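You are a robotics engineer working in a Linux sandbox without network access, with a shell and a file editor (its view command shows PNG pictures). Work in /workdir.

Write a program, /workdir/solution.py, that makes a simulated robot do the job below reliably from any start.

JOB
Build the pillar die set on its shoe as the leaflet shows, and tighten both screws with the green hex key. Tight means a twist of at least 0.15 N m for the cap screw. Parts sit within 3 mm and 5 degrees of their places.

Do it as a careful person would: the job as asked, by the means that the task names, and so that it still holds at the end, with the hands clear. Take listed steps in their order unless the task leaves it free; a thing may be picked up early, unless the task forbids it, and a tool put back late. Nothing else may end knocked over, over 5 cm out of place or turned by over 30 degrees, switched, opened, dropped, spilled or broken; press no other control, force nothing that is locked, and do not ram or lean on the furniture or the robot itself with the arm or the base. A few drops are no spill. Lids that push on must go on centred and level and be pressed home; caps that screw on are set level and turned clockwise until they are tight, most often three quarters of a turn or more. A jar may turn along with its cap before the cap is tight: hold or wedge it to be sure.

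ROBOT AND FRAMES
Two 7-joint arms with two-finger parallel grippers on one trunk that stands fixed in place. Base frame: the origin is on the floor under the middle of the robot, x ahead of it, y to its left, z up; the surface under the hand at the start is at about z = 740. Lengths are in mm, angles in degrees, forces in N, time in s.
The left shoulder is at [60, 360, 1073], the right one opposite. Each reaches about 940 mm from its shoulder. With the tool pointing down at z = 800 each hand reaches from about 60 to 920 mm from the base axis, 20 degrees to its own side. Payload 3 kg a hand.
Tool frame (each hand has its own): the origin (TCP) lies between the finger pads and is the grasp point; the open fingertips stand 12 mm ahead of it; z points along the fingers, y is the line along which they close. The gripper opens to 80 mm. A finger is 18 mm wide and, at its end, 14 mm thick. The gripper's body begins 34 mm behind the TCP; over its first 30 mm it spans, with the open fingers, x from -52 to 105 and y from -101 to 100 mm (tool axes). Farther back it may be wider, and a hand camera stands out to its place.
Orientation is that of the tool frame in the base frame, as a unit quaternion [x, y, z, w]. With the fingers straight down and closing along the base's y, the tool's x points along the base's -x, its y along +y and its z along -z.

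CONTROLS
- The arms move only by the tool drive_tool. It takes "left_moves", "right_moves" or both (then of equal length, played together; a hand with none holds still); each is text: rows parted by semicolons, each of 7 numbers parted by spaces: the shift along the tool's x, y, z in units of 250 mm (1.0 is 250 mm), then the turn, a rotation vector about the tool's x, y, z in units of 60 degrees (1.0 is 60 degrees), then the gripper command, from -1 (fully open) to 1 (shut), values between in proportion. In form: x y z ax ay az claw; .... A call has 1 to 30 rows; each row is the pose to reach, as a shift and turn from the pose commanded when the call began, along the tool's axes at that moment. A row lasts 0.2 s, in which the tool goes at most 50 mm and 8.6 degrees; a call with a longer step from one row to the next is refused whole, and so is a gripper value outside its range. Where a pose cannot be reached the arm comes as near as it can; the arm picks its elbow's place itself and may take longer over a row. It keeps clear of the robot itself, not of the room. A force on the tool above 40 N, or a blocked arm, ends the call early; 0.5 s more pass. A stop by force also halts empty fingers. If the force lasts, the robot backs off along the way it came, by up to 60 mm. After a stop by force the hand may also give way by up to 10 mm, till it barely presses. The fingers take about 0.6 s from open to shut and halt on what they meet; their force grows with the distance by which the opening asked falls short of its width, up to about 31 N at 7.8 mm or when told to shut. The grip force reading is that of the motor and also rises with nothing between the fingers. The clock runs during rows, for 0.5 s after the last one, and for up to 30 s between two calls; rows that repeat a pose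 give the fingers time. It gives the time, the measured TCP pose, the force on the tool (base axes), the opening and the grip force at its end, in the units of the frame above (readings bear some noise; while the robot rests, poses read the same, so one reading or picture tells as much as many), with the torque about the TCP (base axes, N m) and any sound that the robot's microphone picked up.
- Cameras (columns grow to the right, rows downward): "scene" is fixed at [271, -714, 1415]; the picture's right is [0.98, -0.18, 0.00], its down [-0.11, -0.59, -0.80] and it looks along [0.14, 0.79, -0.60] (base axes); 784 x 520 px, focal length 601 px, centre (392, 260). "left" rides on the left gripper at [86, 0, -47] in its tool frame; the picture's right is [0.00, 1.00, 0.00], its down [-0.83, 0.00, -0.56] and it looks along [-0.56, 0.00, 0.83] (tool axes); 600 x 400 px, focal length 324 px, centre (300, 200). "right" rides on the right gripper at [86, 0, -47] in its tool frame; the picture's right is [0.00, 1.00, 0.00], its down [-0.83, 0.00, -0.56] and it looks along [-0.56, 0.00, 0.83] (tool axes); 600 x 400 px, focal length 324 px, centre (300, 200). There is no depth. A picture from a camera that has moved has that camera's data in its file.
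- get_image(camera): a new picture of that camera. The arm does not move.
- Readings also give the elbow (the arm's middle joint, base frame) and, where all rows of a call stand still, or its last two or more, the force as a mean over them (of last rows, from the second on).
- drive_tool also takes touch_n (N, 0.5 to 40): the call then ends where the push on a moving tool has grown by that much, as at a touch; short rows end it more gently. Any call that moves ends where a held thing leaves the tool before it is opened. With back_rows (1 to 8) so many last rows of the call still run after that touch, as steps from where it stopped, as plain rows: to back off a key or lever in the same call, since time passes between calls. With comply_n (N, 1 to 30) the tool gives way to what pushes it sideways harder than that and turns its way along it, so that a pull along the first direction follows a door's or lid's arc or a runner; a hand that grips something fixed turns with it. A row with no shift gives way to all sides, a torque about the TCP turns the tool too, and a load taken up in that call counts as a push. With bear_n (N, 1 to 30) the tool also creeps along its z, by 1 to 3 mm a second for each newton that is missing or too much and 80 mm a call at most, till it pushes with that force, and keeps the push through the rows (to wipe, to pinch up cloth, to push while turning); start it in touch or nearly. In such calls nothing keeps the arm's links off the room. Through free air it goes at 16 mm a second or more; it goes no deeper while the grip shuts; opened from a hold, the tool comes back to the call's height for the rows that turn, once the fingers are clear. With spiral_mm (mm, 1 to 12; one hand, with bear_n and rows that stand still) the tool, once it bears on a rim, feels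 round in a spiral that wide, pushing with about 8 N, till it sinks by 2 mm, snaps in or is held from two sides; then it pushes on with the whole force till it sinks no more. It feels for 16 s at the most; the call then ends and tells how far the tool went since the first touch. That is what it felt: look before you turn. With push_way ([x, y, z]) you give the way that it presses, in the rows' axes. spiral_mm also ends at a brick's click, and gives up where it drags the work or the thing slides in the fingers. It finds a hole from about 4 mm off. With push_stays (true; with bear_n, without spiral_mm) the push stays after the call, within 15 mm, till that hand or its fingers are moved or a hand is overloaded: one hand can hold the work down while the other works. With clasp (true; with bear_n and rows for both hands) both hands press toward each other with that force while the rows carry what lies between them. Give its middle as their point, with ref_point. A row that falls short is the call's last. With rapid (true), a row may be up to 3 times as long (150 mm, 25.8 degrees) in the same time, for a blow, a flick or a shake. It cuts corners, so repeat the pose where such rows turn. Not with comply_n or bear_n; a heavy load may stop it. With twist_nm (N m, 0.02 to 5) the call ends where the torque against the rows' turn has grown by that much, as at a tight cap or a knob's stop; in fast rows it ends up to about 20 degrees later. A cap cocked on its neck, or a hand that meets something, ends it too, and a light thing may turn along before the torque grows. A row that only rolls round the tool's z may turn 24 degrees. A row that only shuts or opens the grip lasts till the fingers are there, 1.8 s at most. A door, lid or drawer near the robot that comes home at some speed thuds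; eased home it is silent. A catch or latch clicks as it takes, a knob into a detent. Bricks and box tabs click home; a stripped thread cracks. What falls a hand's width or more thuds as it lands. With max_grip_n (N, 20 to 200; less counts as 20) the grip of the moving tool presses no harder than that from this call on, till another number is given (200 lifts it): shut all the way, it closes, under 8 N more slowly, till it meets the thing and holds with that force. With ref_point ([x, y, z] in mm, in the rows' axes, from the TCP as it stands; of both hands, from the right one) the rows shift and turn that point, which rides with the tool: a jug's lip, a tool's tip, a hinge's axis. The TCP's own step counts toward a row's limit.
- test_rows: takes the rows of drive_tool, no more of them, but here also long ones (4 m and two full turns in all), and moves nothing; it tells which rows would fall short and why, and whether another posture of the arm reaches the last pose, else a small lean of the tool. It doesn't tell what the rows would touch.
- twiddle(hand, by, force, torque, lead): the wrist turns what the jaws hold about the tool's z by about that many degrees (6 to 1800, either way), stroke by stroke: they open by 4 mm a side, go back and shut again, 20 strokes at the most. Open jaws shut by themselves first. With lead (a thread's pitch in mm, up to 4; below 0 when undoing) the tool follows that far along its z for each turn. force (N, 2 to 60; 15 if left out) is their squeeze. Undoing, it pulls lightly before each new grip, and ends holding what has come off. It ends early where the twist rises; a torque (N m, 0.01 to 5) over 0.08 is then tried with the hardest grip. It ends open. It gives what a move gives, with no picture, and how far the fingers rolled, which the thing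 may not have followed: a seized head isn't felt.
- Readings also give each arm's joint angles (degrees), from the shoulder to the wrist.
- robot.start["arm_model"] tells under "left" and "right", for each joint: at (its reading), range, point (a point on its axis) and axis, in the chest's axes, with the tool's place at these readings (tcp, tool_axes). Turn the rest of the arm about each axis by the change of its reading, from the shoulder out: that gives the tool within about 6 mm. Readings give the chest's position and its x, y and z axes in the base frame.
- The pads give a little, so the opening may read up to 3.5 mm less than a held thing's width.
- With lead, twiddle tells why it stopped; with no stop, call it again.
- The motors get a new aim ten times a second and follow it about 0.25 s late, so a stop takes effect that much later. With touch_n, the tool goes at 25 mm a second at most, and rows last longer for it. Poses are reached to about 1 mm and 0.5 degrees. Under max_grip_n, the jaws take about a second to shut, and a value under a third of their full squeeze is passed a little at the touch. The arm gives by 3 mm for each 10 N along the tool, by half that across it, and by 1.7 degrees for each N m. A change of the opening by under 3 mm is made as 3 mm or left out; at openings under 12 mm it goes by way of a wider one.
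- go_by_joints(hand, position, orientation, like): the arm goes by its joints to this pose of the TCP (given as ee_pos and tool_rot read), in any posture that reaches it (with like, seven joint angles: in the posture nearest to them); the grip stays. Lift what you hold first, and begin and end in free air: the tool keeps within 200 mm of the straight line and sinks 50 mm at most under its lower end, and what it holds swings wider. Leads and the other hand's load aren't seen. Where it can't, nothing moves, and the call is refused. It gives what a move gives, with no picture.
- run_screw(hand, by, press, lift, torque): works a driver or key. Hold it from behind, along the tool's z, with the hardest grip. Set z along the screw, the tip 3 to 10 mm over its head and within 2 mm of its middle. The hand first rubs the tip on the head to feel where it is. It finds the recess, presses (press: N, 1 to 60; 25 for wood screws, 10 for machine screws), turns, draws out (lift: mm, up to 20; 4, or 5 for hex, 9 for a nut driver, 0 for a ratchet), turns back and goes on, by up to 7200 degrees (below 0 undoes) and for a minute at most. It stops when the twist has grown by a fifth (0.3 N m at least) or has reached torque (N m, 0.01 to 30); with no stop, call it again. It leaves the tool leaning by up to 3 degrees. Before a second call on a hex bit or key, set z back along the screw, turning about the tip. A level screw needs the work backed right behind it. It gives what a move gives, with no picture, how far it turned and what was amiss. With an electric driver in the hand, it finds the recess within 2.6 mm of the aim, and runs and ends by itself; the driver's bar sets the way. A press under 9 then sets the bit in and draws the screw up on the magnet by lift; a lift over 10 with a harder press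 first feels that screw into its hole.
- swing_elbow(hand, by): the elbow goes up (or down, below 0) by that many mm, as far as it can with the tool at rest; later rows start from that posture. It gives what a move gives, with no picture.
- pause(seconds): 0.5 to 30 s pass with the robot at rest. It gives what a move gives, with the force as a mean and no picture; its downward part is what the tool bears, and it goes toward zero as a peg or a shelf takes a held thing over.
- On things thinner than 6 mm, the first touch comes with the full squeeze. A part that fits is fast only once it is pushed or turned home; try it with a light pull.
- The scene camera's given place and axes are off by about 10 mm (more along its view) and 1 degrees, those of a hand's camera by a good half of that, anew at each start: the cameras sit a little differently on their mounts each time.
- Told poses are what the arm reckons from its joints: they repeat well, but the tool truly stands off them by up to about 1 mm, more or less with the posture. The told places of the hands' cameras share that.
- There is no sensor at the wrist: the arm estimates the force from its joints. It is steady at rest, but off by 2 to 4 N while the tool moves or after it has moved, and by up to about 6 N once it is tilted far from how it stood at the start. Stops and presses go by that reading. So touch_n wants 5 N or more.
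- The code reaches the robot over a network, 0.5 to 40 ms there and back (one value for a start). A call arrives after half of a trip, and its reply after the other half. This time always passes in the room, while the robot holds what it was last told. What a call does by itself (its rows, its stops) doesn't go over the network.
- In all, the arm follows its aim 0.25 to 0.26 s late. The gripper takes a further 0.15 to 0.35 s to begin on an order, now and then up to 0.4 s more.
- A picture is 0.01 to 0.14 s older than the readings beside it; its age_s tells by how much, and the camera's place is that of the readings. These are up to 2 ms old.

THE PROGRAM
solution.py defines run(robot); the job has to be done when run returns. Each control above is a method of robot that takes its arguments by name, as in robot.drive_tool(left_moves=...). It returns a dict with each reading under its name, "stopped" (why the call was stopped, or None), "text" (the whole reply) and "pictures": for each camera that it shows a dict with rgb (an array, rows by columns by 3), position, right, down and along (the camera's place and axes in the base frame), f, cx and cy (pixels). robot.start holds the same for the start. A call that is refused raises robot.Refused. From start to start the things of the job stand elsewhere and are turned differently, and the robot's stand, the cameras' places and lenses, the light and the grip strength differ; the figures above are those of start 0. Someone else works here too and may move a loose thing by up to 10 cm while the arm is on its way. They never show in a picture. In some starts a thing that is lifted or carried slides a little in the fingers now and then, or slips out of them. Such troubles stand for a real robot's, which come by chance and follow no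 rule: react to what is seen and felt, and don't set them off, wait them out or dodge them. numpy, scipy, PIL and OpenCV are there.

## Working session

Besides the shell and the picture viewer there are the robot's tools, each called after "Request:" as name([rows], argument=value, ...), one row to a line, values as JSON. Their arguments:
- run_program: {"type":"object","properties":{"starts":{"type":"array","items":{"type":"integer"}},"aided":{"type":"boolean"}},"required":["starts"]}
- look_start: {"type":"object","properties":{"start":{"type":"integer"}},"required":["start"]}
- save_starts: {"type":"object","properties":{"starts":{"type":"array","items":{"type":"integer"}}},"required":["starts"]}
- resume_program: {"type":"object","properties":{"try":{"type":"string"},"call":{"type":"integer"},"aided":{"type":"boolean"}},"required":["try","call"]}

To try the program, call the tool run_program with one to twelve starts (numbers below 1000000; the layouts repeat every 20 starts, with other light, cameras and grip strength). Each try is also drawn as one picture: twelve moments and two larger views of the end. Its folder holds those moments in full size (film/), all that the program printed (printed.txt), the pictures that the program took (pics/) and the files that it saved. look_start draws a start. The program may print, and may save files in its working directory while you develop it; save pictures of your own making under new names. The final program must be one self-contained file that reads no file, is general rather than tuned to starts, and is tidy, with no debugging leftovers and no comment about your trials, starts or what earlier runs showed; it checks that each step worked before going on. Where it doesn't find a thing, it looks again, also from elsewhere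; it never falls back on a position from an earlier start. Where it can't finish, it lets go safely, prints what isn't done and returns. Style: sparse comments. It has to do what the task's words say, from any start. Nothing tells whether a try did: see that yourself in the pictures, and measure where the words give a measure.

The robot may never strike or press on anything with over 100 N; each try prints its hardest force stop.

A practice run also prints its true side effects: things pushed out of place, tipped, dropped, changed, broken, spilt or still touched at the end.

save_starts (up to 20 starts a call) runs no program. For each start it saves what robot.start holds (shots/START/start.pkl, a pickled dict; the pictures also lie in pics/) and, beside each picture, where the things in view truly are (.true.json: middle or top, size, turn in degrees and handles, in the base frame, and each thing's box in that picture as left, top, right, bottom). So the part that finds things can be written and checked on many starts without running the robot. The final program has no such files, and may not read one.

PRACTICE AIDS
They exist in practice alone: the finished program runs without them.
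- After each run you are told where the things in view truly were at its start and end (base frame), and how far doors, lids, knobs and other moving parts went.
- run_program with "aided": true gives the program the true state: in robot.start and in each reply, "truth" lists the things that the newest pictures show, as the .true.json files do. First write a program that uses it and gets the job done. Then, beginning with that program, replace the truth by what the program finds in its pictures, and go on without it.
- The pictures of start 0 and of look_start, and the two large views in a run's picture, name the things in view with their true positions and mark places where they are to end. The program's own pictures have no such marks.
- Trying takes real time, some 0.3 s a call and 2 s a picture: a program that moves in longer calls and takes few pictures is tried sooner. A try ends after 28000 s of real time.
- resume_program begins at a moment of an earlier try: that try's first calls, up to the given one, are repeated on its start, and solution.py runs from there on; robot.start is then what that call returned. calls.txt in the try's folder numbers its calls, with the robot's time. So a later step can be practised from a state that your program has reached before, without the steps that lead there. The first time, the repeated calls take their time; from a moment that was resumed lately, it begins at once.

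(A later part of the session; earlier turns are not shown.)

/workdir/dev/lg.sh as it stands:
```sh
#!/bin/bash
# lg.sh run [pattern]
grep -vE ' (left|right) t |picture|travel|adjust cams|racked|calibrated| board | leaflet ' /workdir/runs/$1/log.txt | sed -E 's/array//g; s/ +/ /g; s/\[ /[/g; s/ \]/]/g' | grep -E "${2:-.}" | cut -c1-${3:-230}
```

Request:
run_program(starts=[61,62,64,65,67,69,71,72,73,74,77,78])

```text
start 61: the program ran to its end; ended at 1385 s after 787 calls; force stops 8, the hardest at 44 N; side effects: none; picture: runs/017_start61/film.png
truly, at the start (base frame, mm): guide pillar middle [657.0, 322.0, 809.0], turned -90.0 degrees; dowel middle [657.0, 237.0, 775.0], turned -90.0 degrees; urethane spring middle [484.0, 219.0, 777.0], turned 143.0 degrees; guide bush middle [390.0, 165.0, 754.0], turned 79.0 degrees; guide pillar middle [657.0, 277.0, 809.0], turned -90.0 degrees; dowel middle [657.0, 203.0, 775.0], turned -90.0 degrees; urethane spring middle [538.0, 206.0, 777.0], turned -70.0 degrees; guide bush middle [384.0, 340.0, 754.0], turned -88.0 degrees; die plate middle [509.0, 355.0, 757.0], turned 34.0 degrees; die button middle [428.0, 16.0, 762.0], turned -90.0 degrees; stripper bridge middle [491.0, -198.0, 761.0], turned -96.0 degrees; blue top plate middle [632.0, 73.0, 759.0], turned 89.0 degrees; headed punch middle [600.0, -119.0, 774.0], turned -134.0 degrees; shank plate middle [491.0, -119.0, 771.0], turned 10.0 degrees; cap screw middle [694.0, -149.0, 751.0], turned -23.0 degrees; cap screw middle [535.0, -241.0, 745.0], turned -72.0 degrees
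truly, at the end (base frame, mm): guide pillar middle [530.0, -4.0, 811.0], turned -121.0 degrees; guide bush middle [530.0, -3.0, 839.0], turned 156.0 degrees; guide pillar middle [530.0, 124.0, 811.0], turned 120.0 degrees; urethane spring middle [530.0, -4.0, 799.0], turned -57.0 degrees; guide bush middle [530.0, 125.0, 839.0], turned -97.0 degrees; die plate middle [530.0, 60.0, 780.0], turned -90.0 degrees; blue top plate middle [530.0, 61.0, 837.0], turned 90.0 degrees; shank plate middle [530.0, 61.0, 863.0], turned 89.0 degrees; cap screw middle [694.0, -149.0, 751.0], turned -24.0 degrees; cap screw middle [530.0, 88.0, 857.0], turned -44.0 degrees; green hex key middle [659.0, -206.0, 818.0], turned -10.0 degrees; pillar die set leaflet middle [837.0, 68.0, 873.0], turned -90.0 degrees; die shoe middle [530.0, 60.0, 763.0], turned -90.0 degrees; pillar set board middle [555.0, 60.0, 763.0], turned -90.0 degrees
Stopped: the cap screw on the right would not go in.
Not done: fitting the cap screw on the right, tightening the cap screw on the left, tightening the cap screw on the right, putting the hex key back.

start 62: the simulator could not run this start; take another

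start 64: the program ran to its end; ended at 1683 s after 996 calls; force stops 0; side effects: none; picture: runs/017_start64/film.png
truly, at the start (base frame, mm): guide pillar middle [557.0, 172.0, 809.0], turned -90.0 degrees; dowel middle [557.0, 87.0, 775.0], turned -90.0 degrees; urethane spring middle [454.0, 160.0, 777.0], turned -170.0 degrees; guide bush middle [497.0, 49.0, 767.0], turned -35.0 degrees; guide pillar middle [557.0, 127.0, 809.0], turned -90.0 degrees; dowel middle [557.0, 53.0, 775.0], turned -90.0 degrees; urethane spring middle [418.0, 52.0, 777.0], turned 107.0 degrees; guide bush middle [325.0, 216.0, 760.0], turned -63.0 degrees; die plate middle [358.0, 134.0, 758.0], turned 26.0 degrees; die button middle [341.0, 26.0, 762.0], turned -16.0 degrees; stripper bridge middle [316.0, -195.0, 757.0], turned 116.0 degrees; blue top plate middle [547.0, -90.0, 759.0], turned -90.0 degrees; headed punch middle [529.0, -316.0, 774.0], turned 90.0 degrees; shank plate middle [414.0, -339.0, 771.0], turned 6.0 degrees; cap screw middle [484.0, -361.0, 757.0], turned -134.0 degrees; cap screw middle [386.0, -231.0, 757.0], turned -145.0 degrees
truly, at the end (base frame, mm): guide pillar middle [429.0, -154.0, 811.0], turned 150.0 degrees; urethane spring middle [431.0, -26.0, 799.0], turned 52.0 degrees; guide bush middle [430.0, -26.0, 839.0], turned -58.0 degrees; guide pillar middle [430.0, -26.0, 811.0], turned -135.0 degrees; urethane spring middle [430.0, -154.0, 799.0], turned 97.0 degrees; guide bush middle [429.0, -155.0, 839.0], turned 22.0 degrees; die plate middle [430.0, -90.0, 780.0], turned 90.0 degrees; stripper bridge middle [430.0, -90.0, 795.0], turned -91.0 degrees; blue top plate middle [429.0, -90.0, 837.0],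 turned -91.0 degrees; shank plate middle [429.0, -90.0, 863.0], turned 88.0 degrees; cap screw middle [429.0, -63.0, 854.0], turned 171.0 degrees; cap screw middle [429.0, -117.0, 852.0], turned -80.0 degrees; green hex key middle [559.0, -355.0, 818.0], turned 0.0 degrees; die shoe middle [430.0, -90.0, 763.0], turned -90.0 degrees; pillar set board middle [455.0, -90.0, 763.0], turned -90.0 degrees; pillar die set leaflet middle [766.0, -120.0, 873.0], turned -107.0 degrees
Stopped: the hex key was not found.
Not done: tightening the cap screw on the left, putting the hex key back.

start 65: the program ran to its end; ended at 1611 s after 917 calls; force stops 0; side effects: none; picture: runs/017_start65/film.png
truly, at the start (base frame, mm): guide pillar middle [557.0, 172.0, 809.0], turned -90.0 degrees; dowel middle [557.0, 87.0, 775.0], turned -90.0 degrees; urethane spring middle [434.0, 86.0, 777.0], turned 75.0 degrees; guide bush middle [495.0, 182.0, 767.0], turned 105.0 degrees; guide pillar middle [557.0, 127.0, 809.0], turned -90.0 degrees; dowel middle [557.0, 53.0, 775.0], turned -90.0 degrees; urethane spring middle [507.0, 69.0, 777.0], turned 95.0 degrees; guide bush middle [326.0, 13.0, 767.0], turned -161.0 degrees; die plate middle [357.0, 115.0, 758.0], turned -90.0 degrees; die button middle [335.0, 224.0, 751.0], turned 2.0 degrees; blue top plate middle [547.0, -90.0, 759.0], turned -90.0 degrees; headed punch middle [450.0, -202.0, 774.0], turned 130.0 degrees; shank plate middle [482.0, -354.0, 771.0], turned 82.0 degrees; cap screw middle [384.0, -212.0, 757.0], turned 7.0 degrees; cap screw middle [507.0, -224.0, 757.0], turned 106.0 degrees; green hex key middle [557.0, -352.0, 818.0], turned 0.0 degrees
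truly, at the end (base frame, mm): guide pillar middle [430.0, -154.0, 811.0], turned 147.0 degrees; urethane spring middle [431.0, -25.0, 799.0], turned 121.0 degrees; guide bush middle [431.0, -26.0, 839.0], turned 88.0 degrees; guide pillar middle [430.0, -26.0, 811.0], turned 171.0 degrees; guide bush middle [430.0, -154.0, 839.0], turned 174.0 degrees; die plate middle [430.0, -90.0, 780.0], turned -90.0 degrees; blue top plate middle [431.0, -90.0, 837.0], turned -90.0 degrees; shank plate middle [431.0, -89.0, 863.0], turned 90.0 degrees; cap screw middle [431.0, -63.0, 852.0], turned 33.0 degrees; cap screw middle [431.0, -117.0, 852.0], turned -52.0 degrees; green hex key middle [558.0, -352.0, 818.0], turned 0.0 degrees; pillar die set leaflet middle [730.0, 19.0, 873.0], turned -97.0 degrees; pillar set board middle [455.0, -90.0, 763.0], turned -90.0 degrees; die shoe middle [430.0, -90.0, 763.0], turned -90.0 degrees
The die set is built and both screws are tight.

start 67: the program ran to its end; ended at 1531 s after 877 calls; force stops 0; side effects: none; picture: runs/017_start67/film.png
truly, at the start (base frame, mm): guide pillar middle [557.0, 322.0, 809.0], turned -90.0 degrees; dowel middle [557.0, 237.0, 775.0], turned -90.0 degrees; urethane spring middle [332.0, 55.0, 777.0], turned -92.0 degrees; guide bush middle [423.0, 318.0, 767.0], turned -90.0 degrees; guide pillar middle [557.0, 277.0, 809.0], turned -90.0 degrees; dowel middle [557.0, 203.0, 775.0], turned -90.0 degrees; urethane spring middle [350.0, 228.0, 777.0], turned 37.0 degrees; guide bush middle [435.0, 181.0, 767.0], turned 6.0 degrees; die plate middle [327.0, 358.0, 756.0], turned 66.0 degrees; die button middle [331.0, 171.0, 762.0], turned 166.0 degrees;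 stripper bridge middle [327.0, -74.0, 761.0], turned -87.0 degrees; blue top plate middle [547.0, 60.0, 759.0], turned -90.0 degrees; headed punch middle [596.0, -127.0, 762.0], turned -147.0 degrees; shank plate middle [460.0, -83.0, 771.0], turned -115.0 degrees; cap screw middle [394.0, -244.0, 745.0], turned 25.0 degrees; cap screw middle [422.0, -191.0, 757.0], turned -176.0 degrees
truly, at the end (base frame, mm): guide pillar middle [429.0, -3.0, 811.0], turned -120.0 degrees; urethane spring middle [430.0, 125.0, 799.0], turned -106.0 degrees; guide bush middle [430.0, 125.0, 839.0], turned -114.0 degrees; guide pillar middle [430.0, 124.0, 811.0], turned 177.0 degrees; urethane spring middle [429.0, -3.0, 799.0], turned 54.0 degrees; guide bush middle [429.0, -3.0, 839.0], turned -26.0 degrees; die plate middle [430.0, 61.0, 780.0], turned -90.0 degrees; stripper bridge middle [430.0, 61.0, 795.0], turned -91.0 degrees; blue top plate middle [429.0, 61.0, 837.0], turned -90.0 degrees; shank plate middle [429.0, 61.0, 863.0], turned -90.0 degrees; cap screw middle [429.0, 34.0, 852.0], turned -43.0 degrees; cap screw middle [429.0, 88.0, 852.0], turned 8.0 degrees; green hex key middle [557.0, -201.0, 818.0], turned 1.0 degrees; die shoe middle [430.0, 60.0, 763.0], turned -90.0 degrees; pillar set board middle [455.0, 60.0, 763.0], turned -90.0 degrees; pillar die set leaflet middle [754.0, 149.0, 873.0], turned -78.0 degrees
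The die set is built and both screws are tight.

start 69: the program did not end by itself; ended at 88 s after 59 calls; force stops 0; side effects: none; picture: runs/017_start69/film.png
truly, at the start (base frame, mm): guide pillar middle [607.0, 322.0, 809.0], turned -90.0 degrees; dowel middle [607.0, 237.0, 775.0], turned -90.0 degrees; urethane spring middle [551.0, 257.0, 777.0], turned 80.0 degrees; guide bush middle [404.0, 389.0, 754.0], turned 1.0 degrees; guide pillar middle [607.0, 277.0, 809.0], turned -90.0 degrees; dowel middle [607.0, 203.0, 775.0], turned -90.0 degrees; urethane spring middle [498.0, 251.0, 777.0], turned 123.0 degrees; guide bush middle [376.0, 61.0, 767.0], turned -89.0 degrees; die plate middle [407.0, 265.0, 758.0], turned -90.0 degrees; die button middle [462.0, 184.0, 762.0], turned 162.0 degrees; stripper bridge middle [334.0, -110.0, 749.0], turned -92.0 degrees; blue top plate middle [597.0, 60.0, 759.0], turned -90.0 degrees; headed punch middle [641.0, 249.0, 762.0], turned -33.0 degrees; shank plate middle [387.0, 130.0, 771.0], turned 112.0 degrees; cap screw middle [448.0, -219.0, 757.0], turned 107.0 degrees; cap screw middle [489.0, -139.0, 757.0], turned -145.0 degrees
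truly, at the end (base frame, mm): guide pillar middle [607.0, 322.0, 809.0], turned -90.0 degrees; urethane spring middle [551.0, 257.0, 777.0], turned 80.0 degrees; guide bush middle [404.0, 389.0, 754.0], turned 1.0 degrees; guide pillar middle [607.0, 277.0, 809.0], turned -90.0 degrees; urethane spring middle [498.0, 251.0, 777.0], turned 123.0 degrees; guide bush middle [376.0, 61.0, 767.0], turned -89.0 degrees; die plate middle [407.0, 265.0, 758.0], turned -90.0 degrees; die button middle [462.0, 184.0, 762.0], turned 162.0 degrees; stripper bridge middle [334.0, -110.0, 749.0], turned -92.0 degrees; blue top plate middle [597.0, 60.0, 759.0], turned -90.0 degrees; shank plate middle [387.0, 130.0, 771.0], turned 112.0 degrees; cap screw middle [448.0, -219.0, 757.0], turned 107.0 degrees; cap screw middle [489.0, -139.0, 757.0], turned -145.0 degrees; green hex key middle [607.0, -202.0, 818.0], turned 0.0 degrees; die shoe middle [480.0, 60.0, 763.0], turned -90.0 degrees; pillar set board middle [505.0, 60.0, 763.0], turned -90.0 degrees

start 71: the simulator could not run this start; take another

start 72: the program ran to its end; ended at 1720 s after 1056 calls; force stops 0; side effects: none; picture: runs/017_start72/film.png
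truly, at the start (base frame, mm): guide pillar middle [757.0, 222.0, 809.0], turned -90.0 degrees; dowel middle [757.0, 137.0, 775.0], turned -90.0 degrees; urethane spring middle [713.0, 165.0, 777.0], turned -53.0 degrees; guide bush middle [627.0, 229.0, 767.0], turned -117.0 degrees; guide pillar middle [757.0, 177.0, 809.0], turned -90.0 degrees; dowel middle [757.0, 103.0, 775.0], turned -90.0 degrees; urethane spring middle [561.0, 85.0, 777.0], turned -73.0 degrees; guide bush middle [623.0, 156.0, 767.0], turned -90.0 degrees; die plate middle [540.0, 262.0, 755.0], turned 171.0 degrees; die button middle [763.0, 69.0, 762.0], turned 12.0 degrees; stripper bridge middle [525.0, -3.0, 757.0], turned 41.0 degrees; blue top plate middle [747.0, -40.0, 759.0], turned -90.0 degrees; headed punch middle [619.0, 109.0, 774.0], turned 117.0 degrees; shank plate middle [646.0, -288.0, 771.0], turned 13.0 degrees; cap screw middle [564.0, -131.0, 757.0], turned 143.0 degrees; cap screw middle [504.0, -341.0, 745.0], turned 6.0 degrees
truly, at the end (base frame, mm): guide pillar middle [628.0, -103.0, 811.0], turned 1.0 degrees; urethane spring middle [631.0, 25.0, 799.0], turned -78.0 degrees; guide bush middle [628.0, -103.0, 839.0], turned 177.0 degrees; guide pillar middle [632.0, 25.0, 811.0], turned -11.0 degrees; urethane spring middle [629.0, -103.0, 799.0], turned -70.0 degrees; guide bush middle [632.0, 25.0, 839.0], turned 29.0 degrees; die plate middle [629.0, -40.0, 780.0], turned 89.0 degrees; die button middle [629.0, -40.0, 784.0], turned -55.0 degrees; stripper bridge middle [630.0, -40.0, 795.0], turned 90.0 degrees; blue top plate middle [630.0, -39.0, 837.0], turned -93.0 degrees; shank plate middle [630.0, -39.0, 863.0], turned -93.0 degrees;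 cap screw middle [631.0, -12.0, 852.0], turned 120.0 degrees; cap screw middle [629.0, -66.0, 852.0], turned 95.0 degrees; die shoe middle [630.0, -40.0, 763.0], turned -90.0 degrees; green hex key middle [757.0, -305.0, 818.0], turned 0.0 degrees; pillar set board middle [655.0, -40.0, 763.0], turned -90.0 degrees
Stopped: the hex key was not found.
Not done: putting the hex key back.

start 73: the program ran to its end; ended at 1814 s after 1066 calls; force stops 0; side effects: none; picture: runs/017_start73/film.png
truly, at the start (base frame, mm): guide pillar middle [557.0, 122.0, 809.0], turned -90.0 degrees; dowel middle [557.0, 37.0, 775.0], turned -90.0 degrees; urethane spring middle [491.0, 148.0, 777.0], turned 30.0 degrees; guide bush middle [435.0, 167.0, 760.0], turned -157.0 degrees; guide pillar middle [557.0, 77.0, 809.0], turned -90.0 degrees; dowel middle [557.0, 3.0, 775.0], turned -90.0 degrees; urethane spring middle [482.0, 16.0, 777.0], turned -111.0 degrees; guide bush middle [349.0, -162.0, 767.0], turned 166.0 degrees; die plate middle [396.0, 56.0, 758.0], turned 47.0 degrees; die button middle [304.0, -21.0, 751.0], turned 90.0 degrees; stripper bridge middle [322.0, -291.0, 757.0], turned 123.0 degrees; blue top plate middle [547.0, -140.0, 759.0], turned -90.0 degrees; headed punch middle [319.0, -396.0, 762.0], turned 33.0 degrees; shank plate middle [445.0, -311.0, 771.0], turned -111.0 degrees; cap screw middle [492.0, -320.0, 757.0], turned 143.0 degrees; cap screw middle [382.0, -338.0, 757.0], turned 120.0 degrees
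truly, at the end (base frame, mm): guide pillar middle [429.0, -204.0, 811.0], turned 135.0 degrees; urethane spring middle [429.0, -204.0, 799.0], turned -70.0 degrees; guide bush middle [428.0, -203.0, 839.0], turned 158.0 degrees; guide pillar middle [432.0, -76.0, 811.0], turned -166.0 degrees; guide bush middle [432.0, -76.0, 839.0], turned -164.0 degrees; die plate middle [430.0, -140.0, 780.0], turned 90.0 degrees; blue top plate middle [430.0, -139.0, 837.0], turned -92.0 degrees; shank plate middle [431.0, -138.0, 863.0], turned -93.0 degrees; cap screw middle [429.0, -166.0, 852.0], turned -55.0 degrees; green hex key middle [556.0, -405.0, 818.0], turned 0.0 degrees; die shoe middle [430.0, -140.0, 763.0], turned -90.0 degrees; pillar set board middle [455.0, -140.0, 763.0], turned -90.0 degrees; pillar die set leaflet middle [762.0, -198.0, 873.0], turned -75.0 degrees
Stopped: the hex key was not found.
Not done: putting the hex key back.

start 74: the program ran to its end; ended at 2056 s after 1198 calls; force stops 0; side effects: none; picture: runs/017_start74/film.png
truly, at the start (base frame, mm): guide pillar middle [557.0, 322.0, 809.0], turned -90.0 degrees; dowel middle [557.0, 237.0, 775.0], turned -90.0 degrees; urethane spring middle [515.0, 262.0, 777.0], turned -95.0 degrees; guide bush middle [308.0, 382.0, 754.0], turned 21.0 degrees; guide pillar middle [557.0, 277.0, 809.0], turned -90.0 degrees; dowel middle [557.0, 203.0, 775.0], turned -90.0 degrees; urethane spring middle [453.0, 188.0, 777.0], turned 114.0 degrees; guide bush middle [472.0, 311.0, 767.0], turned -101.0 degrees; die plate middle [323.0, 267.0, 758.0], turned -56.0 degrees; die button middle [338.0, 143.0, 762.0], turned 50.0 degrees; stripper bridge middle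 [330.0, -21.0, 761.0], turned -108.0 degrees; blue top plate middle [547.0, 60.0, 759.0], turned -90.0 degrees; headed punch middle [499.0, 214.0, 774.0], turned -72.0 degrees; shank plate middle [493.0, -124.0, 771.0], turned 9.0 degrees; cap screw middle [352.0, -171.0, 757.0], turned 125.0 degrees; cap screw middle [493.0, -71.0, 757.0], turned 64.0 degrees
truly, at the end (base frame, mm): guide pillar middle [430.0, -4.0, 811.0], turned -58.0 degrees; urethane spring middle [430.0, -4.0, 799.0], turned -104.0 degrees; guide bush middle [430.0, -3.0, 839.0], turned 97.0 degrees; guide pillar middle [430.0, 124.0, 811.0], turned -166.0 degrees; urethane spring middle [431.0, 124.0, 799.0], turned -9.0 degrees; guide bush middle [429.0, 125.0, 839.0], turned -160.0 degrees; die plate middle [430.0, 61.0, 780.0], turned -89.0 degrees; stripper bridge middle [429.0, 60.0, 795.0], turned -89.0 degrees; blue top plate middle [430.0, 61.0, 837.0], turned -89.0 degrees; shank plate middle [430.0, 60.0, 863.0], turned -90.0 degrees; cap screw middle [429.0, 88.0, 852.0], turned 37.0 degrees; cap screw middle [430.0, 34.0, 852.0], turned -44.0 degrees; green hex key middle [558.0, -203.0, 818.0], turned -180.0 degrees; pillar die set leaflet middle [761.0, -7.0, 873.0], turned -86.0 degrees; pillar set board middle [455.0, 60.0, 763.0], turned -90.0 degrees; die shoe middle [430.0, 60.0, 763.0], turned -90.0 degrees
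The die set is built and both screws are tight.

start 77: the program ran to its end; ended at 1005 s after 591 calls; force stops 0; side effects: pillar screw2 is still touched; picture: runs/017_start77/film.png
truly, at the start (base frame, mm): guide pillar middle [557.0, 122.0, 809.0], turned -90.0 degrees; dowel middle [557.0, 37.0, 775.0], turned -90.0 degrees; urethane spring middle [399.0, 189.0, 755.0], turned 180.0 degrees; guide bush middle [428.0, 3.0, 767.0], turned -120.0 degrees; guide pillar middle [557.0, 77.0, 809.0], turned -90.0 degrees; dowel middle [557.0, 3.0, 775.0], turned -90.0 degrees; urethane spring middle [496.0, 141.0, 777.0], turned 146.0 degrees; guide bush middle [339.0, -168.0, 767.0], turned -65.0 degrees; die plate middle [329.0, 83.0, 758.0], turned 102.0 degrees; die button middle [349.0, -34.0, 762.0], turned 77.0 degrees; stripper bridge middle [332.0, -336.0, 757.0], turned -171.0 degrees; blue top plate middle [547.0, -140.0, 759.0], turned -90.0 degrees; headed punch middle [342.0, -251.0, 774.0], turned 21.0 degrees; shank plate middle [372.0, -412.0, 771.0], turned -132.0 degrees; cap screw middle [499.0, -322.0, 757.0], turned -150.0 degrees; cap screw middle [457.0, -411.0, 757.0], turned -69.0 degrees
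truly, at the end (base frame, mm): guide pillar middle [430.0, -204.0, 811.0], turned -150.0 degrees; urethane spring middle [430.0, -204.0, 799.0], turned -8.0 degrees; guide bush middle [430.0, -204.0, 839.0], turned 106.0 degrees; guide pillar middle [430.0, -76.0, 811.0], turned -103.0 degrees; urethane spring middle [430.0, -77.0, 799.0], turned -165.0 degrees; guide bush middle [430.0, -76.0, 839.0], turned -26.0 degrees; die plate middle [430.0, -140.0, 780.0], turned 90.0 degrees; die button middle [430.0, -140.0, 784.0], turned 0.0 degrees; stripper bridge middle [430.0, -141.0, 795.0], turned -90.0 degrees; blue top plate middle [430.0, -140.0, 837.0], turned -90.0 degrees; shank plate middle [430.0, -140.0, 863.0], turned -90.0 degrees; cap screw middle [430.0, -113.0, 857.0], turned 30.0 degrees; cap screw middle [457.0, -409.0, 1170.0], turned -77.0 degrees; green hex key middle [557.0, -402.0, 818.0], turned 0.0 degrees
Stopped: there is no place to put the cap screw down.
Not done: fitting the cap screw on the right, tightening the cap screw on the left, tightening the cap screw on the right.

start 78: the program ran to its end; ended at 1342 s after 768 calls; force stops 0; side effects: none; picture: runs/017_start78/film.png
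truly, at the start (base frame, mm): guide pillar middle [557.0, 222.0, 809.0], turned -90.0 degrees; dowel middle [557.0, 137.0, 775.0], turned -90.0 degrees; urethane spring middle [500.0, 104.0, 777.0], turned 72.0 degrees; guide bush middle [468.0, 245.0, 767.0], turned 115.0 degrees; guide pillar middle [557.0, 177.0, 809.0], turned -90.0 degrees; dowel middle [557.0, 103.0, 775.0], turned -90.0 degrees; urethane spring middle [435.0, 117.0, 777.0], turned -46.0 degrees; guide bush middle [367.0, 86.0, 767.0], turned 24.0 degrees; die plate middle [357.0, 212.0, 758.0], turned -76.0 degrees; die button middle [345.0, 38.0, 762.0], turned 111.0 degrees; stripper bridge middle [451.0, -339.0, 757.0], turned 61.0 degrees; blue top plate middle [547.0, -40.0, 759.0], turned -90.0 degrees; headed punch middle [507.0, -337.0, 762.0], turned 58.0 degrees; shank plate middle [364.0, -328.0, 771.0], turned 71.0 degrees; cap screw middle [413.0, -214.0, 757.0], turned 115.0 degrees; cap screw middle [344.0, -87.0, 757.0], turned 55.0 degrees
truly, at the end (base frame, mm): guide pillar middle [429.0, -104.0, 811.0], turned -101.0 degrees; urethane spring middle [428.0, -104.0, 799.0], turned 4.0 degrees; guide bush middle [431.0, 24.0, 839.0], turned 120.0 degrees; guide pillar middle [430.0, 24.0, 811.0], turned 180.0 degrees; urethane spring middle [430.0, 24.0, 799.0], turned -77.0 degrees; guide bush middle [428.0, -104.0, 839.0], turned 9.0 degrees; die plate middle [429.0, -40.0, 780.0], turned -90.0 degrees; die button middle [429.0, -40.0, 784.0], turned 130.0 degrees; stripper bridge middle [429.0, -40.0, 795.0], turned 91.0 degrees; blue top plate middle [429.0, -40.0, 837.0], turned -91.0 degrees; shank plate middle [430.0, -40.0, 863.0], turned 90.0 degrees;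 cap screw middle [430.0, -13.0, 852.0], turned 44.0 degrees; cap screw middle [429.0, -67.0, 852.0], turned -65.0 degrees; green hex key middle [556.0, -301.0, 818.0], turned 0.0 degrees; die shoe middle [429.0, -40.0, 763.0], turned -90.0 degrees; pillar set board middle [455.0, -40.0, 763.0], turned -90.0 degrees
The die set is built and both screws are tight.
```

```bash
cd /workdir/dev; ls ../runs/017_start69 ../runs/017_start62 2>&1 | head -30; tail -5 ../runs/017_start69/printed.txt; tail -3 ../runs/017_start69/log.txt | cut -c1-200; dmesg 2>/dev/null | tail -5; for s in 61 64 65 67 72 73 74 77 78; do echo == $s $(tail -1 ../runs/017_start$s/log.txt | cut -c1-14); ./lg.sh 017_start$s 'TROUBLE|absent|PUSH|HOLD|Trace|Error' 160; done
```

```text
../runs/017_start62:
log.txt
pics
printed.txt
solution.py
views.pkl

../runs/017_start69:
calls.txt
film
film.png
log.txt
pics
printed.txt
solution.py
views.pkl
 136.5 c59 spot guide bush 0.73 (array([-129.38,    1.  ,   15.02]), 0.0) [1, 2, 3, 4, 5, 6, 7, 8, 9, 10, 11, 12, 13, 14, 15, 16, 17, 18]
 138.5 c59 spot guide bush 0.67 (array([-101.2 ,  329.98,    1.61]), 97.7) [1, 2, 3, 4, 5, 6, 7, 8, 9, 10, 11, 12, 13, 14, 15, 16, 17, 18]
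 150.2 c59 spot shank plate 0.78 (array([-118.32,   70.18,   19.03]), 0.0) [1, 2, 3, 4, 5, 6, 7, 8, 9, 10, 11, 12, 13, 14, 15, 16, 17, 18]
== 61 3150.0 c787 ri
2173.0 c518 TROUBLE the cap screw is not where it was
2291.4 c556 TROUBLE the cap screw could not be lifted
2408.1 c596 absent hex key [102. -262.05 65.19] [111, 112, 113]
2715.2 c721 TROUBLE something is in the way at the cap screw
2801.3 c736 TROUBLE the right arm was stopped on its way
2863.1 c744 TROUBLE something is in the way at the cap screw
2949.1 c759 TROUBLE the right arm was stopped on its way
2974.2 c763 TROUBLE the right arm was stopped on its way
3005.5 c767 TROUBLE the right arm was stopped on its way
3039.5 c771 TROUBLE the right arm was stopped on its way
3066.6 c775 TROUBLE the right arm was stopped on its way
3096.6 c779 TROUBLE the right arm was stopped on its way
3132.2 c783 TROUBLE the right arm was stopped on its way
3140.8 c784 Traceback (most recent call last):
== 64 4818.5 c996 ri
1986.9 c426 TROUBLE the punch is not where it was
4444.3 c791 TROUBLE the cap screw on the left does not tighten
4510.3 c816 TROUBLE the hex key is not on its seat
4813.5 c994 Traceback (most recent call last):
== 65 4504.4 c917 ri
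2108.4 c444 TROUBLE the blue top plate could not be lifted
2449.3 c550 TROUBLE the shank plate is not where it was
== 67 4318.6 c877 ri
1737.9 c346 TROUBLE the guide bush is not where it was
== 72 4542.9 c1056 r
1101.6 c148 TROUBLE the left arm was stopped on its way
1817.3 c423 TROUBLE the guide bush is not where it was
1870.3 c445 TROUBLE the left arm was stopped on its way
4188.3 c876 TROUBLE the hex key is not on its seat
4536.4 c1054 Traceback (most recent call last):
== 73 4686.0 c1066 r
1410.6 c224 TROUBLE the die button is not on its seat
4345.3 c884 TROUBLE the hex key is not on its seat
4681.7 c1064 Traceback (most recent call last):
== 74 4997.0 c1198 r
2182.7 c465 TROUBLE the left arm was stopped on its way
2521.2 c605 TROUBLE the left arm has no way there
2822.7 c714 TROUBLE the right arm was stopped on its way
2826.3 c716 TROUBLE the hex key slipped out
2886.8 c738 TROUBLE the right arm was stopped on its way
3029.6 c786 TROUBLE the hex key is not on its seat
3325.8 c886 TROUBLE the hex key is not on its seat
== 77 2391.7 c591 re
1839.5 c406 TROUBLE the blue top plate could not be lifted
2372.5 c586 TROUBLE the right arm has no way there
2373.5 c586 Traceback (most recent call last):
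Traceback (most recent call last):
Traceback (most recent call last):
== 78 4039.5 c768 ri
1849.3 c396 TROUBLE the blue top plate could not be lifted
```

```bash
cd /workdir/dev; tail -2 ../runs/017_start62/log.txt | cut -c1-150; tail -2 ../runs/017_start71/log.txt | cut -c1-150; echo; grep -n -B7 -A1 'stopped on its way' ../runs/017_start72/log.txt | sed -E 's/array//g; s/ +/ /g; s/\[ /[/g' | cut -c1-330
```

```text
 216.1 c59 racked dowel 0.6 [102.29 142.93  23.08] 1.1
 216.2 c59 racked dowel 0.57 [102.1  177.17  22.82] 0.3
 217.1 c59 racked guide pillar 0.71 [102.1  262.19  56.88] 0.2
 217.3 c59 racked dowel 0.66 [102.26 143.15  22.78] 0.3

241-1089.2 c144 left t 227.9 at [-115.65 305.17 15.25] F [-0.6 1.1 0.9] w 51.7 q [1. 27. 10. 136. 40. 19. -38.] 
242-1089.2 c144 gripped die plate want 52 got 51.7 off [-0.02 -0.12 -0.11]
243-1092.5 c145 left t 229.8 at [-115.58 305.19 37.65] F [-0.71 1.4 -5. ] w 51.7 q [2. 23. 9. 137. 38. 22. -36.] 
244-1092.6 c145 travel left [-24.72 0.41 90.9 ] level 80.0 91.0 spacing 45.0 [28. 42. 8. 92. -8. 47. -51.]
245-1094.7 c146 left t 231.3 at [-115.15 304.92 79.35] F [1. 0.7 -1.7] w 51.7 q [3. 16. 7. 139. 35. 26. -32.] 
246-1099.9 c147 left t 233.5 at [-30.2 50.1 90.87] F [-1.4 -1.6 0.01] w 0.0 q [25. 38. 7. 98. -3. 46. -45.] stopped (left hand): the held thing left the tool; the commanded pose is now the measured one
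247-1101.6 c148 left t 234.9 at [-28.67 56.13 131.06] F [0.4 1.1 0.6] w 0.0 q [24. 34. 8. 99. -2. 50. -45.] 
248:1101.6 c148 TROUBLE the left arm was stopped on its way
249-1102.7 c149 left t 236.1 at [-28.67 56.13 130.86] F [0.4 1.1 0.5] w 0.0 q [24. 34. 8. 99. -2. 50. -45.] 
--
699-1855.8 c441 gripped guide bush want 23.6 got 23.6 off [-0.06 0.2 0.05]
700-1860.8 c442 left t 721.3 at [30.76 193.07 43.06] F [1.3 -0.1 -0.8] w 23.6 q [20. 41. -1. 102. -6. 35. 73.] 
701-1860.9 c442 travel left [-24.72 -64.94 155.92] level 180.0 180.0 spacing -39.0 [32. 44. 10. 77. -8. 60. -16.]
702-1860.9 c442 travel right [-255.25 -520.25 328.67] level 231.0 329.0 spacing 152.0 [-26. -27. -4. 145. -2. 62. -28.]
703-1865.6 c443 right t 724.4 at [-255.16 -521.25 327.87] F [1.8 -0. -1. ] w 80.0 q [-26. -27. -4. 145. -2. 62. -29.] 
704-1869.3 c444 left t 725.9 at [30.5 192.47 179.27] F [1.01 1.1 1.3 ] w 0.0 q [20. 27. -1. 103. -5. 48. 72.] stopped in row 5 (left hand): the held thing left the tool; the commanded pose is now the measured one
705-1870.3 c445 left t 727.0 at [30.03 191.8 219.07] F [0.6 0.1 0.3] w 0.0 q [20. 24. -1. 102. -5. 53. 71.] 
706:1870.3 c445 TROUBLE the left arm was stopped on its way
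707-1870.6 c445 travel left [-48.96 226.09 52.92] level 219.0 53.0 spacing 490.0 [12. 29. 5. 122. -5. 29. 81.]
```

```bash
cd /workdir/dev; grep -n -B5 -A1 -E 'stopped on its way|no way there' ../runs/017_start74/log.txt | sed -E 's/array//g; s/ +/ /g; s/\[ /[/g' | cut -c1-300
```

```text
742-2172.1 c462 gripped punch want 17.8 got 16.8 off [0.3 -0.02 -0.22]
743-2177.1 c463 left t 830.6 at [44.9 155.08 68.95] F [-1.3 -0.1 -0.3] w 16.8 q [11. 15. 7. 144. -1. 21. -74.] 
744-2177.1 c463 travel left [-24.78 -1.16 158.9 ] level 180.0 180.0 spacing 361.0 [31. 3. 8. 142. -1. 35. -95.]
745-2180.6 c464 left t 832.0 at [44.31 154.99 179.75] F [0.1 -2.3 0.4] w 0.0 q [10. -2. 8. 144. 3. 38. -77.] stopped in row 4 (left hand): the held thing left the tool; the commanded pose is now the measured one
746-2182.7 c465 left t 833.1 at [44.18 154.86 220.15] F [-1.1 -1.1 0.1] w 0.0 q [10. -6. 8. 142. 3. 44. -77.] 
747:2182.7 c465 TROUBLE the left arm was stopped on its way
748-2183.1 c465 travel left [17.2 198.53 79.02] level 220.0 79.0 spacing 507.0 [9. 9. 4. 152. 2. 20. -81.]
--
955-2516.0 c602 left t 1060.1 at [-25.56 -0.45 158.67] F [-3.3 0.1 1.3] w 26.7 q [23. 2. 16. 145. -10. 28. -132.] 
956-2516.1 c602 travel left [-107.89 -241.64 66.7 ] level 180.0 180.0 spacing -15.0 [64. 53. 10. 78. -36. 90. -27.]
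957-2516.1 c602 travel right [-55.73 -620.25 327.31] level 212.0 327.0 spacing 33.0 [-26. -27. -4. 145. -2. 62. -28.]
958-2519.3 c603 right t 1063.8 at [-55.83 -620.45 327.51] F [0.3 0.4 0.5] w 66.0 q [-26. -28. -4. 145. -2. 62. -29.] 
959-2520.5 c604 left t 1064.9 at [-25.58 -0.67 180.47] F [-1.9 0.4 0.9] w 26.7 q [24. -1. 16. 145. -8. 32. -134.] 
960:2521.2 c605 refused it found no way there; nothing moved
961:2521.2 c605 TROUBLE the left arm has no way there
962-2522.8 c606 left t 1066.9 at [-26. -0.59 203.87] F [-1.9 0.3 -1.5] w 26.7 q [24. -4. 16. 144. -6. 35. -136.] 
--
1124-2810.6 c711 gripped hex key want 15.5 got 15.6 off [-0.23 0.06 -0.2 ]
1125-2817.2 c712 right t 1252.8 at [102.07 -261.8 130.58] F [-0.5 0.3 -2. ] w 15.6 q [12. 13. 5. 133. -1. 34. -162.] 
1126-2817.3 c712 travel right [-25.63 26.44 241.31] level 155.0 241.0 spacing 267.0 [43. 10. 8. 117. -2. 53. -54.]
1127-2821.3 c713 right t 1254.2 at [102.02 -262.12 154.88] F [-1.4 0.5 -1. ] w 0.0 q [12. 10. 6. 133. -0. 38. -163.] stopped in row 2 (right hand): the held thing left the tool; the commanded pose is now the measured one
1128-2822.7 c714 right t 1255.4 at [101.73 -262.16 195.47] F [-2.8 0.5 1.39] w 0.0 q [11. 6. 6. 132. 0. 43. -163.] 
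1129:2822.7 c714 TROUBLE the right arm was stopped on its way
1130-2824.8 c715 right t 1257.1 at [101.97 -261.99 225.78] F [-0.8 -1.2 0.9] w 0.0 q [11. 3. 6. 130. 1. 48. -163.] 
--
1160-2874.9 c735 right t 1292.6 at [213.54 -417.43 27.06] F [-4.2 1. 0.69] w 71.1 q [-15. 43. 5. 105. 58. 55. 41.] 
1161-2874.9 c735 travel right [-48.35 -265.48 50.28] level 105.0 105.0 spacing 457.0 [15. 19. 10. 138. -7. 54. -179.]
1162-2877.5 c736 right t 1294.1 at [213.38 -418. 105.16] F [-2.7 -0.3 -0.91] w 71.1 q [-15. 33. 4. 109. 55. 59. 46.] 
1163-2884.3 c737 right t 1297.6 at [81.42 -298.46 100.1 ] F [-1.71 -0. 3.1 ] w 33.9 q [18. 16. -3. 132. -7. 42. -25.] stopped (right hand): the held thing left the tool; the commanded pose is now the measured one
1164-2886.8 c738 right t 1299.3 at [81.54 -298.4 138.9 ] F [-4.6 0.2 -0.11] w 0.0 q [18. 12. -2. 131. -7. 48. -25.] 
1165:2886.8 c738 TROUBLE the right arm was stopped on its way
1166-2887.1 c738 travel right [36.26 -227.99 55.74] level 139.0 80.0 spacing 464.0 [16. 21. 8. 134. -11. 36. -12.]
```

```bash
cd /workdir/dev; for s in 64 72 73 65 67 78; do echo == $s; ./lg.sh 017_start$s 'hex key|PLAN key' 220 | cut -c1-200 | head -9; done; echo == 74;  ./lg.sh 017_start74 'hex key|PLAN key|gauged' 220 | tail -n +17| cut -c1-200 | head -40
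```

```text
== 64
2417.9 c591 PLAN key 0.6 r g0.0 w16 pick 0.3 0/ 0 o30 place 0.3 0/ 90 [-25 0 180] t0
2426.6 c595 sighted hex key 0.67 [0.16 -0.18 0.1 0.03 -0.34 -0.26] 114
2436.1 c599 gripped hex key want 15.5 got 15.7 off [-0.11 -0.19 0.46]
4470.6 c801 lowered hex key to 66.3 aim 66 F [0.5 -0.3 -0.] off [-0.35 -0.38]
4496.4 c809 confirm hex key 0.38 [103.62 -263.03 67.23] lean [1.47 1.2] yaw 89.6 profile [(67, 0.38), (68, 0.3), (70, 0.24), (74, 0.16), (79, 0.15)]
4510.3 c816 confirm hex key 0.27 [102.57 -263.28 67.12] lean [0.42 0.56] yaw 88.9 profile [(67, 0.27), (68, 0.23), (71, 0.23), (75, 0.22), (78, 0.16)]
4510.3 c816 TROUBLE the hex key is not on its seat
4527.1 c825 spot hex key 0 None [155, 156, 157]
4555.9 c841 spot hex key 0 None [155, 156, 157, 158, 159, 160, 161, 162]
== 72
2527.2 c664 PLAN key 0.3 r g0.0 w16 pick 0.1 -0/-180 o30 place 0.2 0/ 90 [-25 0 180] t0
2534.3 c668 sighted hex key 0.65 [-0.77 1.74 0.41 2.15 0.55 0.07] 129
2545.8 c672 gripped hex key want 15.5 got 15.6 off [-0.21 -0.48 0.03]
4140.6 c861 lowered hex key to 66.6 aim 66 F [2.3 0.2 1.2] off [-0.22 0.34]
4173.7 c869 confirm hex key 0.4 [100.87 -262.1 67.35] lean [-0.6 -1.28] yaw 90.4 profile [(67, 0.4), (67, 0.4), (69, 0.27), (74, 0.17), (77, 0.15)]
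4188.2 c876 confirm hex key 0.3 [101.58 -263.63 67.] lean [-0.57 -0.12] yaw 91.4 profile [(67, 0.3), (68, 0.28), (70, 0.22), (75, 0.16), (78, 0.16)]
4188.3 c876 TROUBLE the hex key is not on its seat
4210.5 c885 spot hex key 0 None [172, 173, 174]
4243.9 c901 spot hex key 0 None [172, 173, 174, 175, 176, 177, 178, 179]
== 73
2791.7 c667 PLAN key 0.2 r g0.0 w16 pick 0.1 -1/ 0 o30 place 0.2 0/ 90 [-25 0 180] t0
2799.4 c671 sighted hex key 0.66 [-0.29 -0.06 -0.21 -0.17 -0.19 -0.06] 126
2809.3 c675 gripped hex key want 15.5 got 15.6 off [-0.07 0.01 0.22]
4288.6 c869 lowered hex key to 66.8 aim 66.9 F [2.6 -1.8 -1.7] off [-0.17 0.43]
4331.6 c877 confirm hex key 0.45 [101.62 -261.55 67.2] lean [-0.64 -0.51] yaw 89.8 profile [(67, 0.45), (68, 0.41), (70, 0.35), (78, 0.21), (81, 0.28)]
4345.2 c884 confirm hex key 0.31 [101.33 -262.12 67.11] lean [-1.18 -1.34] yaw 87.9 profile [(67, 0.31), (68, 0.27), (70, 0.22), (77, 0.15), (81, 0.18)]
4345.3 c884 TROUBLE the hex key is not on its seat
4365.2 c893 spot hex key 0 None [169, 170, 171]
4401.3 c911 spot hex key 0 None [169, 170, 171, 172, 173, 174, 175, 176]
== 65
2894.9 c709 PLAN key 0.4 r g0.0 w16 pick 0.1 0/ 180 o30 place 0.3 0/ 90 [-25 0 180] t0
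2903.0 c713 sighted hex key 0.65 [-1.47 1. -0.11 1.27 0.59 0.29] 129
2916.9 c717 gripped hex key want 15.5 got 15.4 off [0.05 0.29 -0.18]
4411.7 c884 lowered hex key to 66.8 aim 66 F [0.4 -1.2 3.3] off [-0.05 -0.33]
4431.6 c892 confirm hex key 0.72 [102.48 -261.97 66.31] lean [-0.05 -0.39] yaw 89.8 profile [(66, 0.72), (66, 0.71), (69, 0.42), (75, 0.31), (79, 0.32)]
== 67
2644.4 c643 PLAN key 0.4 r g0.0 w16 pick 0.1 1/ 180 o30 place 0.3 0/ 150 [-25 0 180] t0
2650.8 c647 sighted hex key 0.66 [-0.11 0.47 -0.22 -0.19 1.02 0.25] 125
2660.5 c651 gripped hex key want 15.5 got 15.4 off [0.69 -0.72 0.71]
4206.4 c846 lowered hex key to 66.3 aim 66 F [0.1 -1.8 2.2] off [-0.1 -0.39]
4233.3 c854 confirm hex key 0.63 [102.27 -262.42 66.4] lean [-0.27 1.65] yaw 90.5 profile [(66, 0.63), (67, 0.63), (72, 0.36), (75, 0.3), (79, 0.34)]
== 78
2444.2 c568 PLAN key 0.5 r g0.0 w16 pick 0.1 -0/-180 o30 place 0.4 0/ 180 [-25 0 180] t0
2452.0 c572 sighted hex key 0.66 [-0.5 1.5 0.03 0.68 0.24 -0.12] 107
2463.6 c576 gripped hex key want 15.5 got 15.7 off [0.13 -0.64 -0.18]
3951.8 c735 lowered hex key to 66.6 aim 66.6 F [-0.2 0.3 0.7] off [0.59 -0.19]
3972.6 c743 confirm hex key 0.71 [101.6 -261.63 66.36] lean [-0.04 0.14] yaw 90.5 profile [(66, 0.71), (66, 0.7), (71, 0.34), (75, 0.34), (77, 0.31)]
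== 74
2383.7 c556 gauged [0.48, 0.7] [-0.29 -0.12 1.31 0.2 5.36 -0.23] [0.0, -0.91] [109, 239]
2393.4 c561 gauged [0.63, 0.72] [-0.29 0.11 0.22 -0.1 0.11 0.11] [0.0, -0.91] [109, 245]
2485.1 c590 gauged [0.55, 0.69] [-0.44 -0.01 0.41 -0.2 -0.67 -0.8] [0.0, -0.6] [103, 241]
2575.9 c623 gauged [0.43, 0.65] [-0.1 0.09 0.14 -0. -2.55 0.] [0.0, -0.91] [107, 243]
2588.1 c628 gauged [0.42, 0.6] [0.2 -0.69 -0.01 -0.1 1.34 0.07] [0.0, -0.91] [107, 249]
2658.8 c654 gauged [0.46] [3.17 0.2 -2.99 0.34 0.89 0.99] [0.0] [85]
2758.9 c691 gauged [0.52, 0.33] [-1.36 0.24 1.27 0.3 0.4 -0.22] [0.0, -0.77] [108, 303]
2785.5 c702 PLAN key 0.5 r g0.0 w16 pick 0.1 1/ 180 o30 place 0.3 0/-150 [-25 0 180] t0
2798.8 c707 sighted hex key 0.73 [0.1 0.94 0.07 0.07 0.68 0.24] 141
2810.6 c711 gripped hex key want 15.5 got 15.6 off [-0.23 0.06 -0.2]
2826.3 c716 TROUBLE the hex key slipped out
2845.3 c725 spot hex key 0.77 (([214.69, -408.7 , 38.51]), 180.0) [142, 143, 144]
2848.9 c725 PLAN hex key [214.69 -408.7 38.51] 180.0 SET DOWN 13.7 r g1.8 w71 pick 3.9 48/ -95 o80 place 9.8 -30/-150 [-18 -248 18] t102
2862.4 c730 sighted hex key 0.66 [-0.34 0.79 0.69 -0.32 -0.06 -0.25] 145
2871.9 c734 gripped hex key want 71 got 71.1 off [0.2 -0.16 0.61]
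2918.7 c751 spot hex key 0.67 (([54.45, -414.25, -4.23]), 90.0) [147, 148, 149]
2919.0 c751 PLAN hex key [54.45 -414.25 -4.23] 90.0 fit 6.8 r g1.8 w71 pick 3.1 36/ 44 o80 place 3.7 -54/ 90 [102 -262 66] t0
2927.4 c755 sighted hex key 0.58 [-0.76 -0.23 0.01 0.72 -1.07 0.04] 150
2936.1 c759 gripped hex key want 71 got 71.1 off [0.53 -0.04 0.19]
2961.6 c767 gauged [0.53, 0.43] [-1.09 -0.32 -0.98 -0.63 1.35 -0.72] [-0.0, -0.65] [93, 219]
2978.3 c770 lowered hex key to 66.4 aim 66.0 F [-4.1 -1.4 1.19] off [0.1 0.04]
3008.2 c778 confirm hex key 0.3 [101.27 -262.36 81.04] lean [2.43 -0.9] yaw 90.1 profile [(66, 0.3), (68, 0.28), (71, 0.19), (74, 0.15), (78, 0.18)]
3029.5 c786 confirm hex key 0.23 [102.31 -263.39 66.01] lean [-0.71 -0.04] yaw 88.2 profile [(66, 0.23), (68, 0.25), (71, 0.2), (75, 0.13), (78, 0.14)]
3029.6 c786 TROUBLE the hex key is not on its seat
3049.3 c795 spot hex key 0 None [157, 158, 159]
3083.6 c810 spot hex key 0 None [157, 158, 159, 160, 161, 162, 163, 164]
3128.7 c827 spot hex key 0 None [157, 158, 159, 160, 161, 162, 163, 164, 165, 166, 167, 168, 169]
3141.9 c833 spot hex key 0 None [170, 171]
3156.1 c839 spot hex key 0 None [172, 173]
3170.7 c845 spot hex key 0 None [174, 175]
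3186.5 c851 PLAN hex key [103.52 -264.74 65.23] 3.0 fit 1.2 r g0.7 w16 pick 0.9 -3/ 180 o30 place 0.2 0/ 180 [102 -262 66] t0
3195.2 c855 sighted hex key 0.62 [-0.99 0.31 0.19 2.33 0.88 -0.59] 178
3209.6 c859 gripped hex key want 16 got 15.6 off [0.32 -0.2 -0.01]
3243.2 c868 gauged [0.64, 0.61] [1.06 0.26 -1.14 -0.63 0.51 -0.2] [0.0, 0.92] [118, 290]
3261.9 c871 lowered hex key to 66.3 aim 66.0 F [-2.8 -0.2 0.99] off [-0.14 0.17]
3305.1 c879 confirm hex key 0.37 [101.83 -262.32 67.11] lean [-0.74 -1.99] yaw 91.9 profile [(67, 0.35), (67, 0.37), (69, 0.28), (74, 0.2), (78, 0.19)]
3325.8 c886 confirm hex key 0.3 [101.8 -262.67 66.76] lean [-0.75 0.73] yaw 89.9 profile [(67, 0.3), (68, 0.25), (70, 0.23), (74, 0.19), (77, 0.18)]
3325.8 c886 TROUBLE the hex key is not on its seat
3356.5 c895 spot hex key 0 None [185, 186, 187]
3401.4 c911 spot hex key 0 None [185, 186, 187, 188, 189, 190, 191, 192]
```

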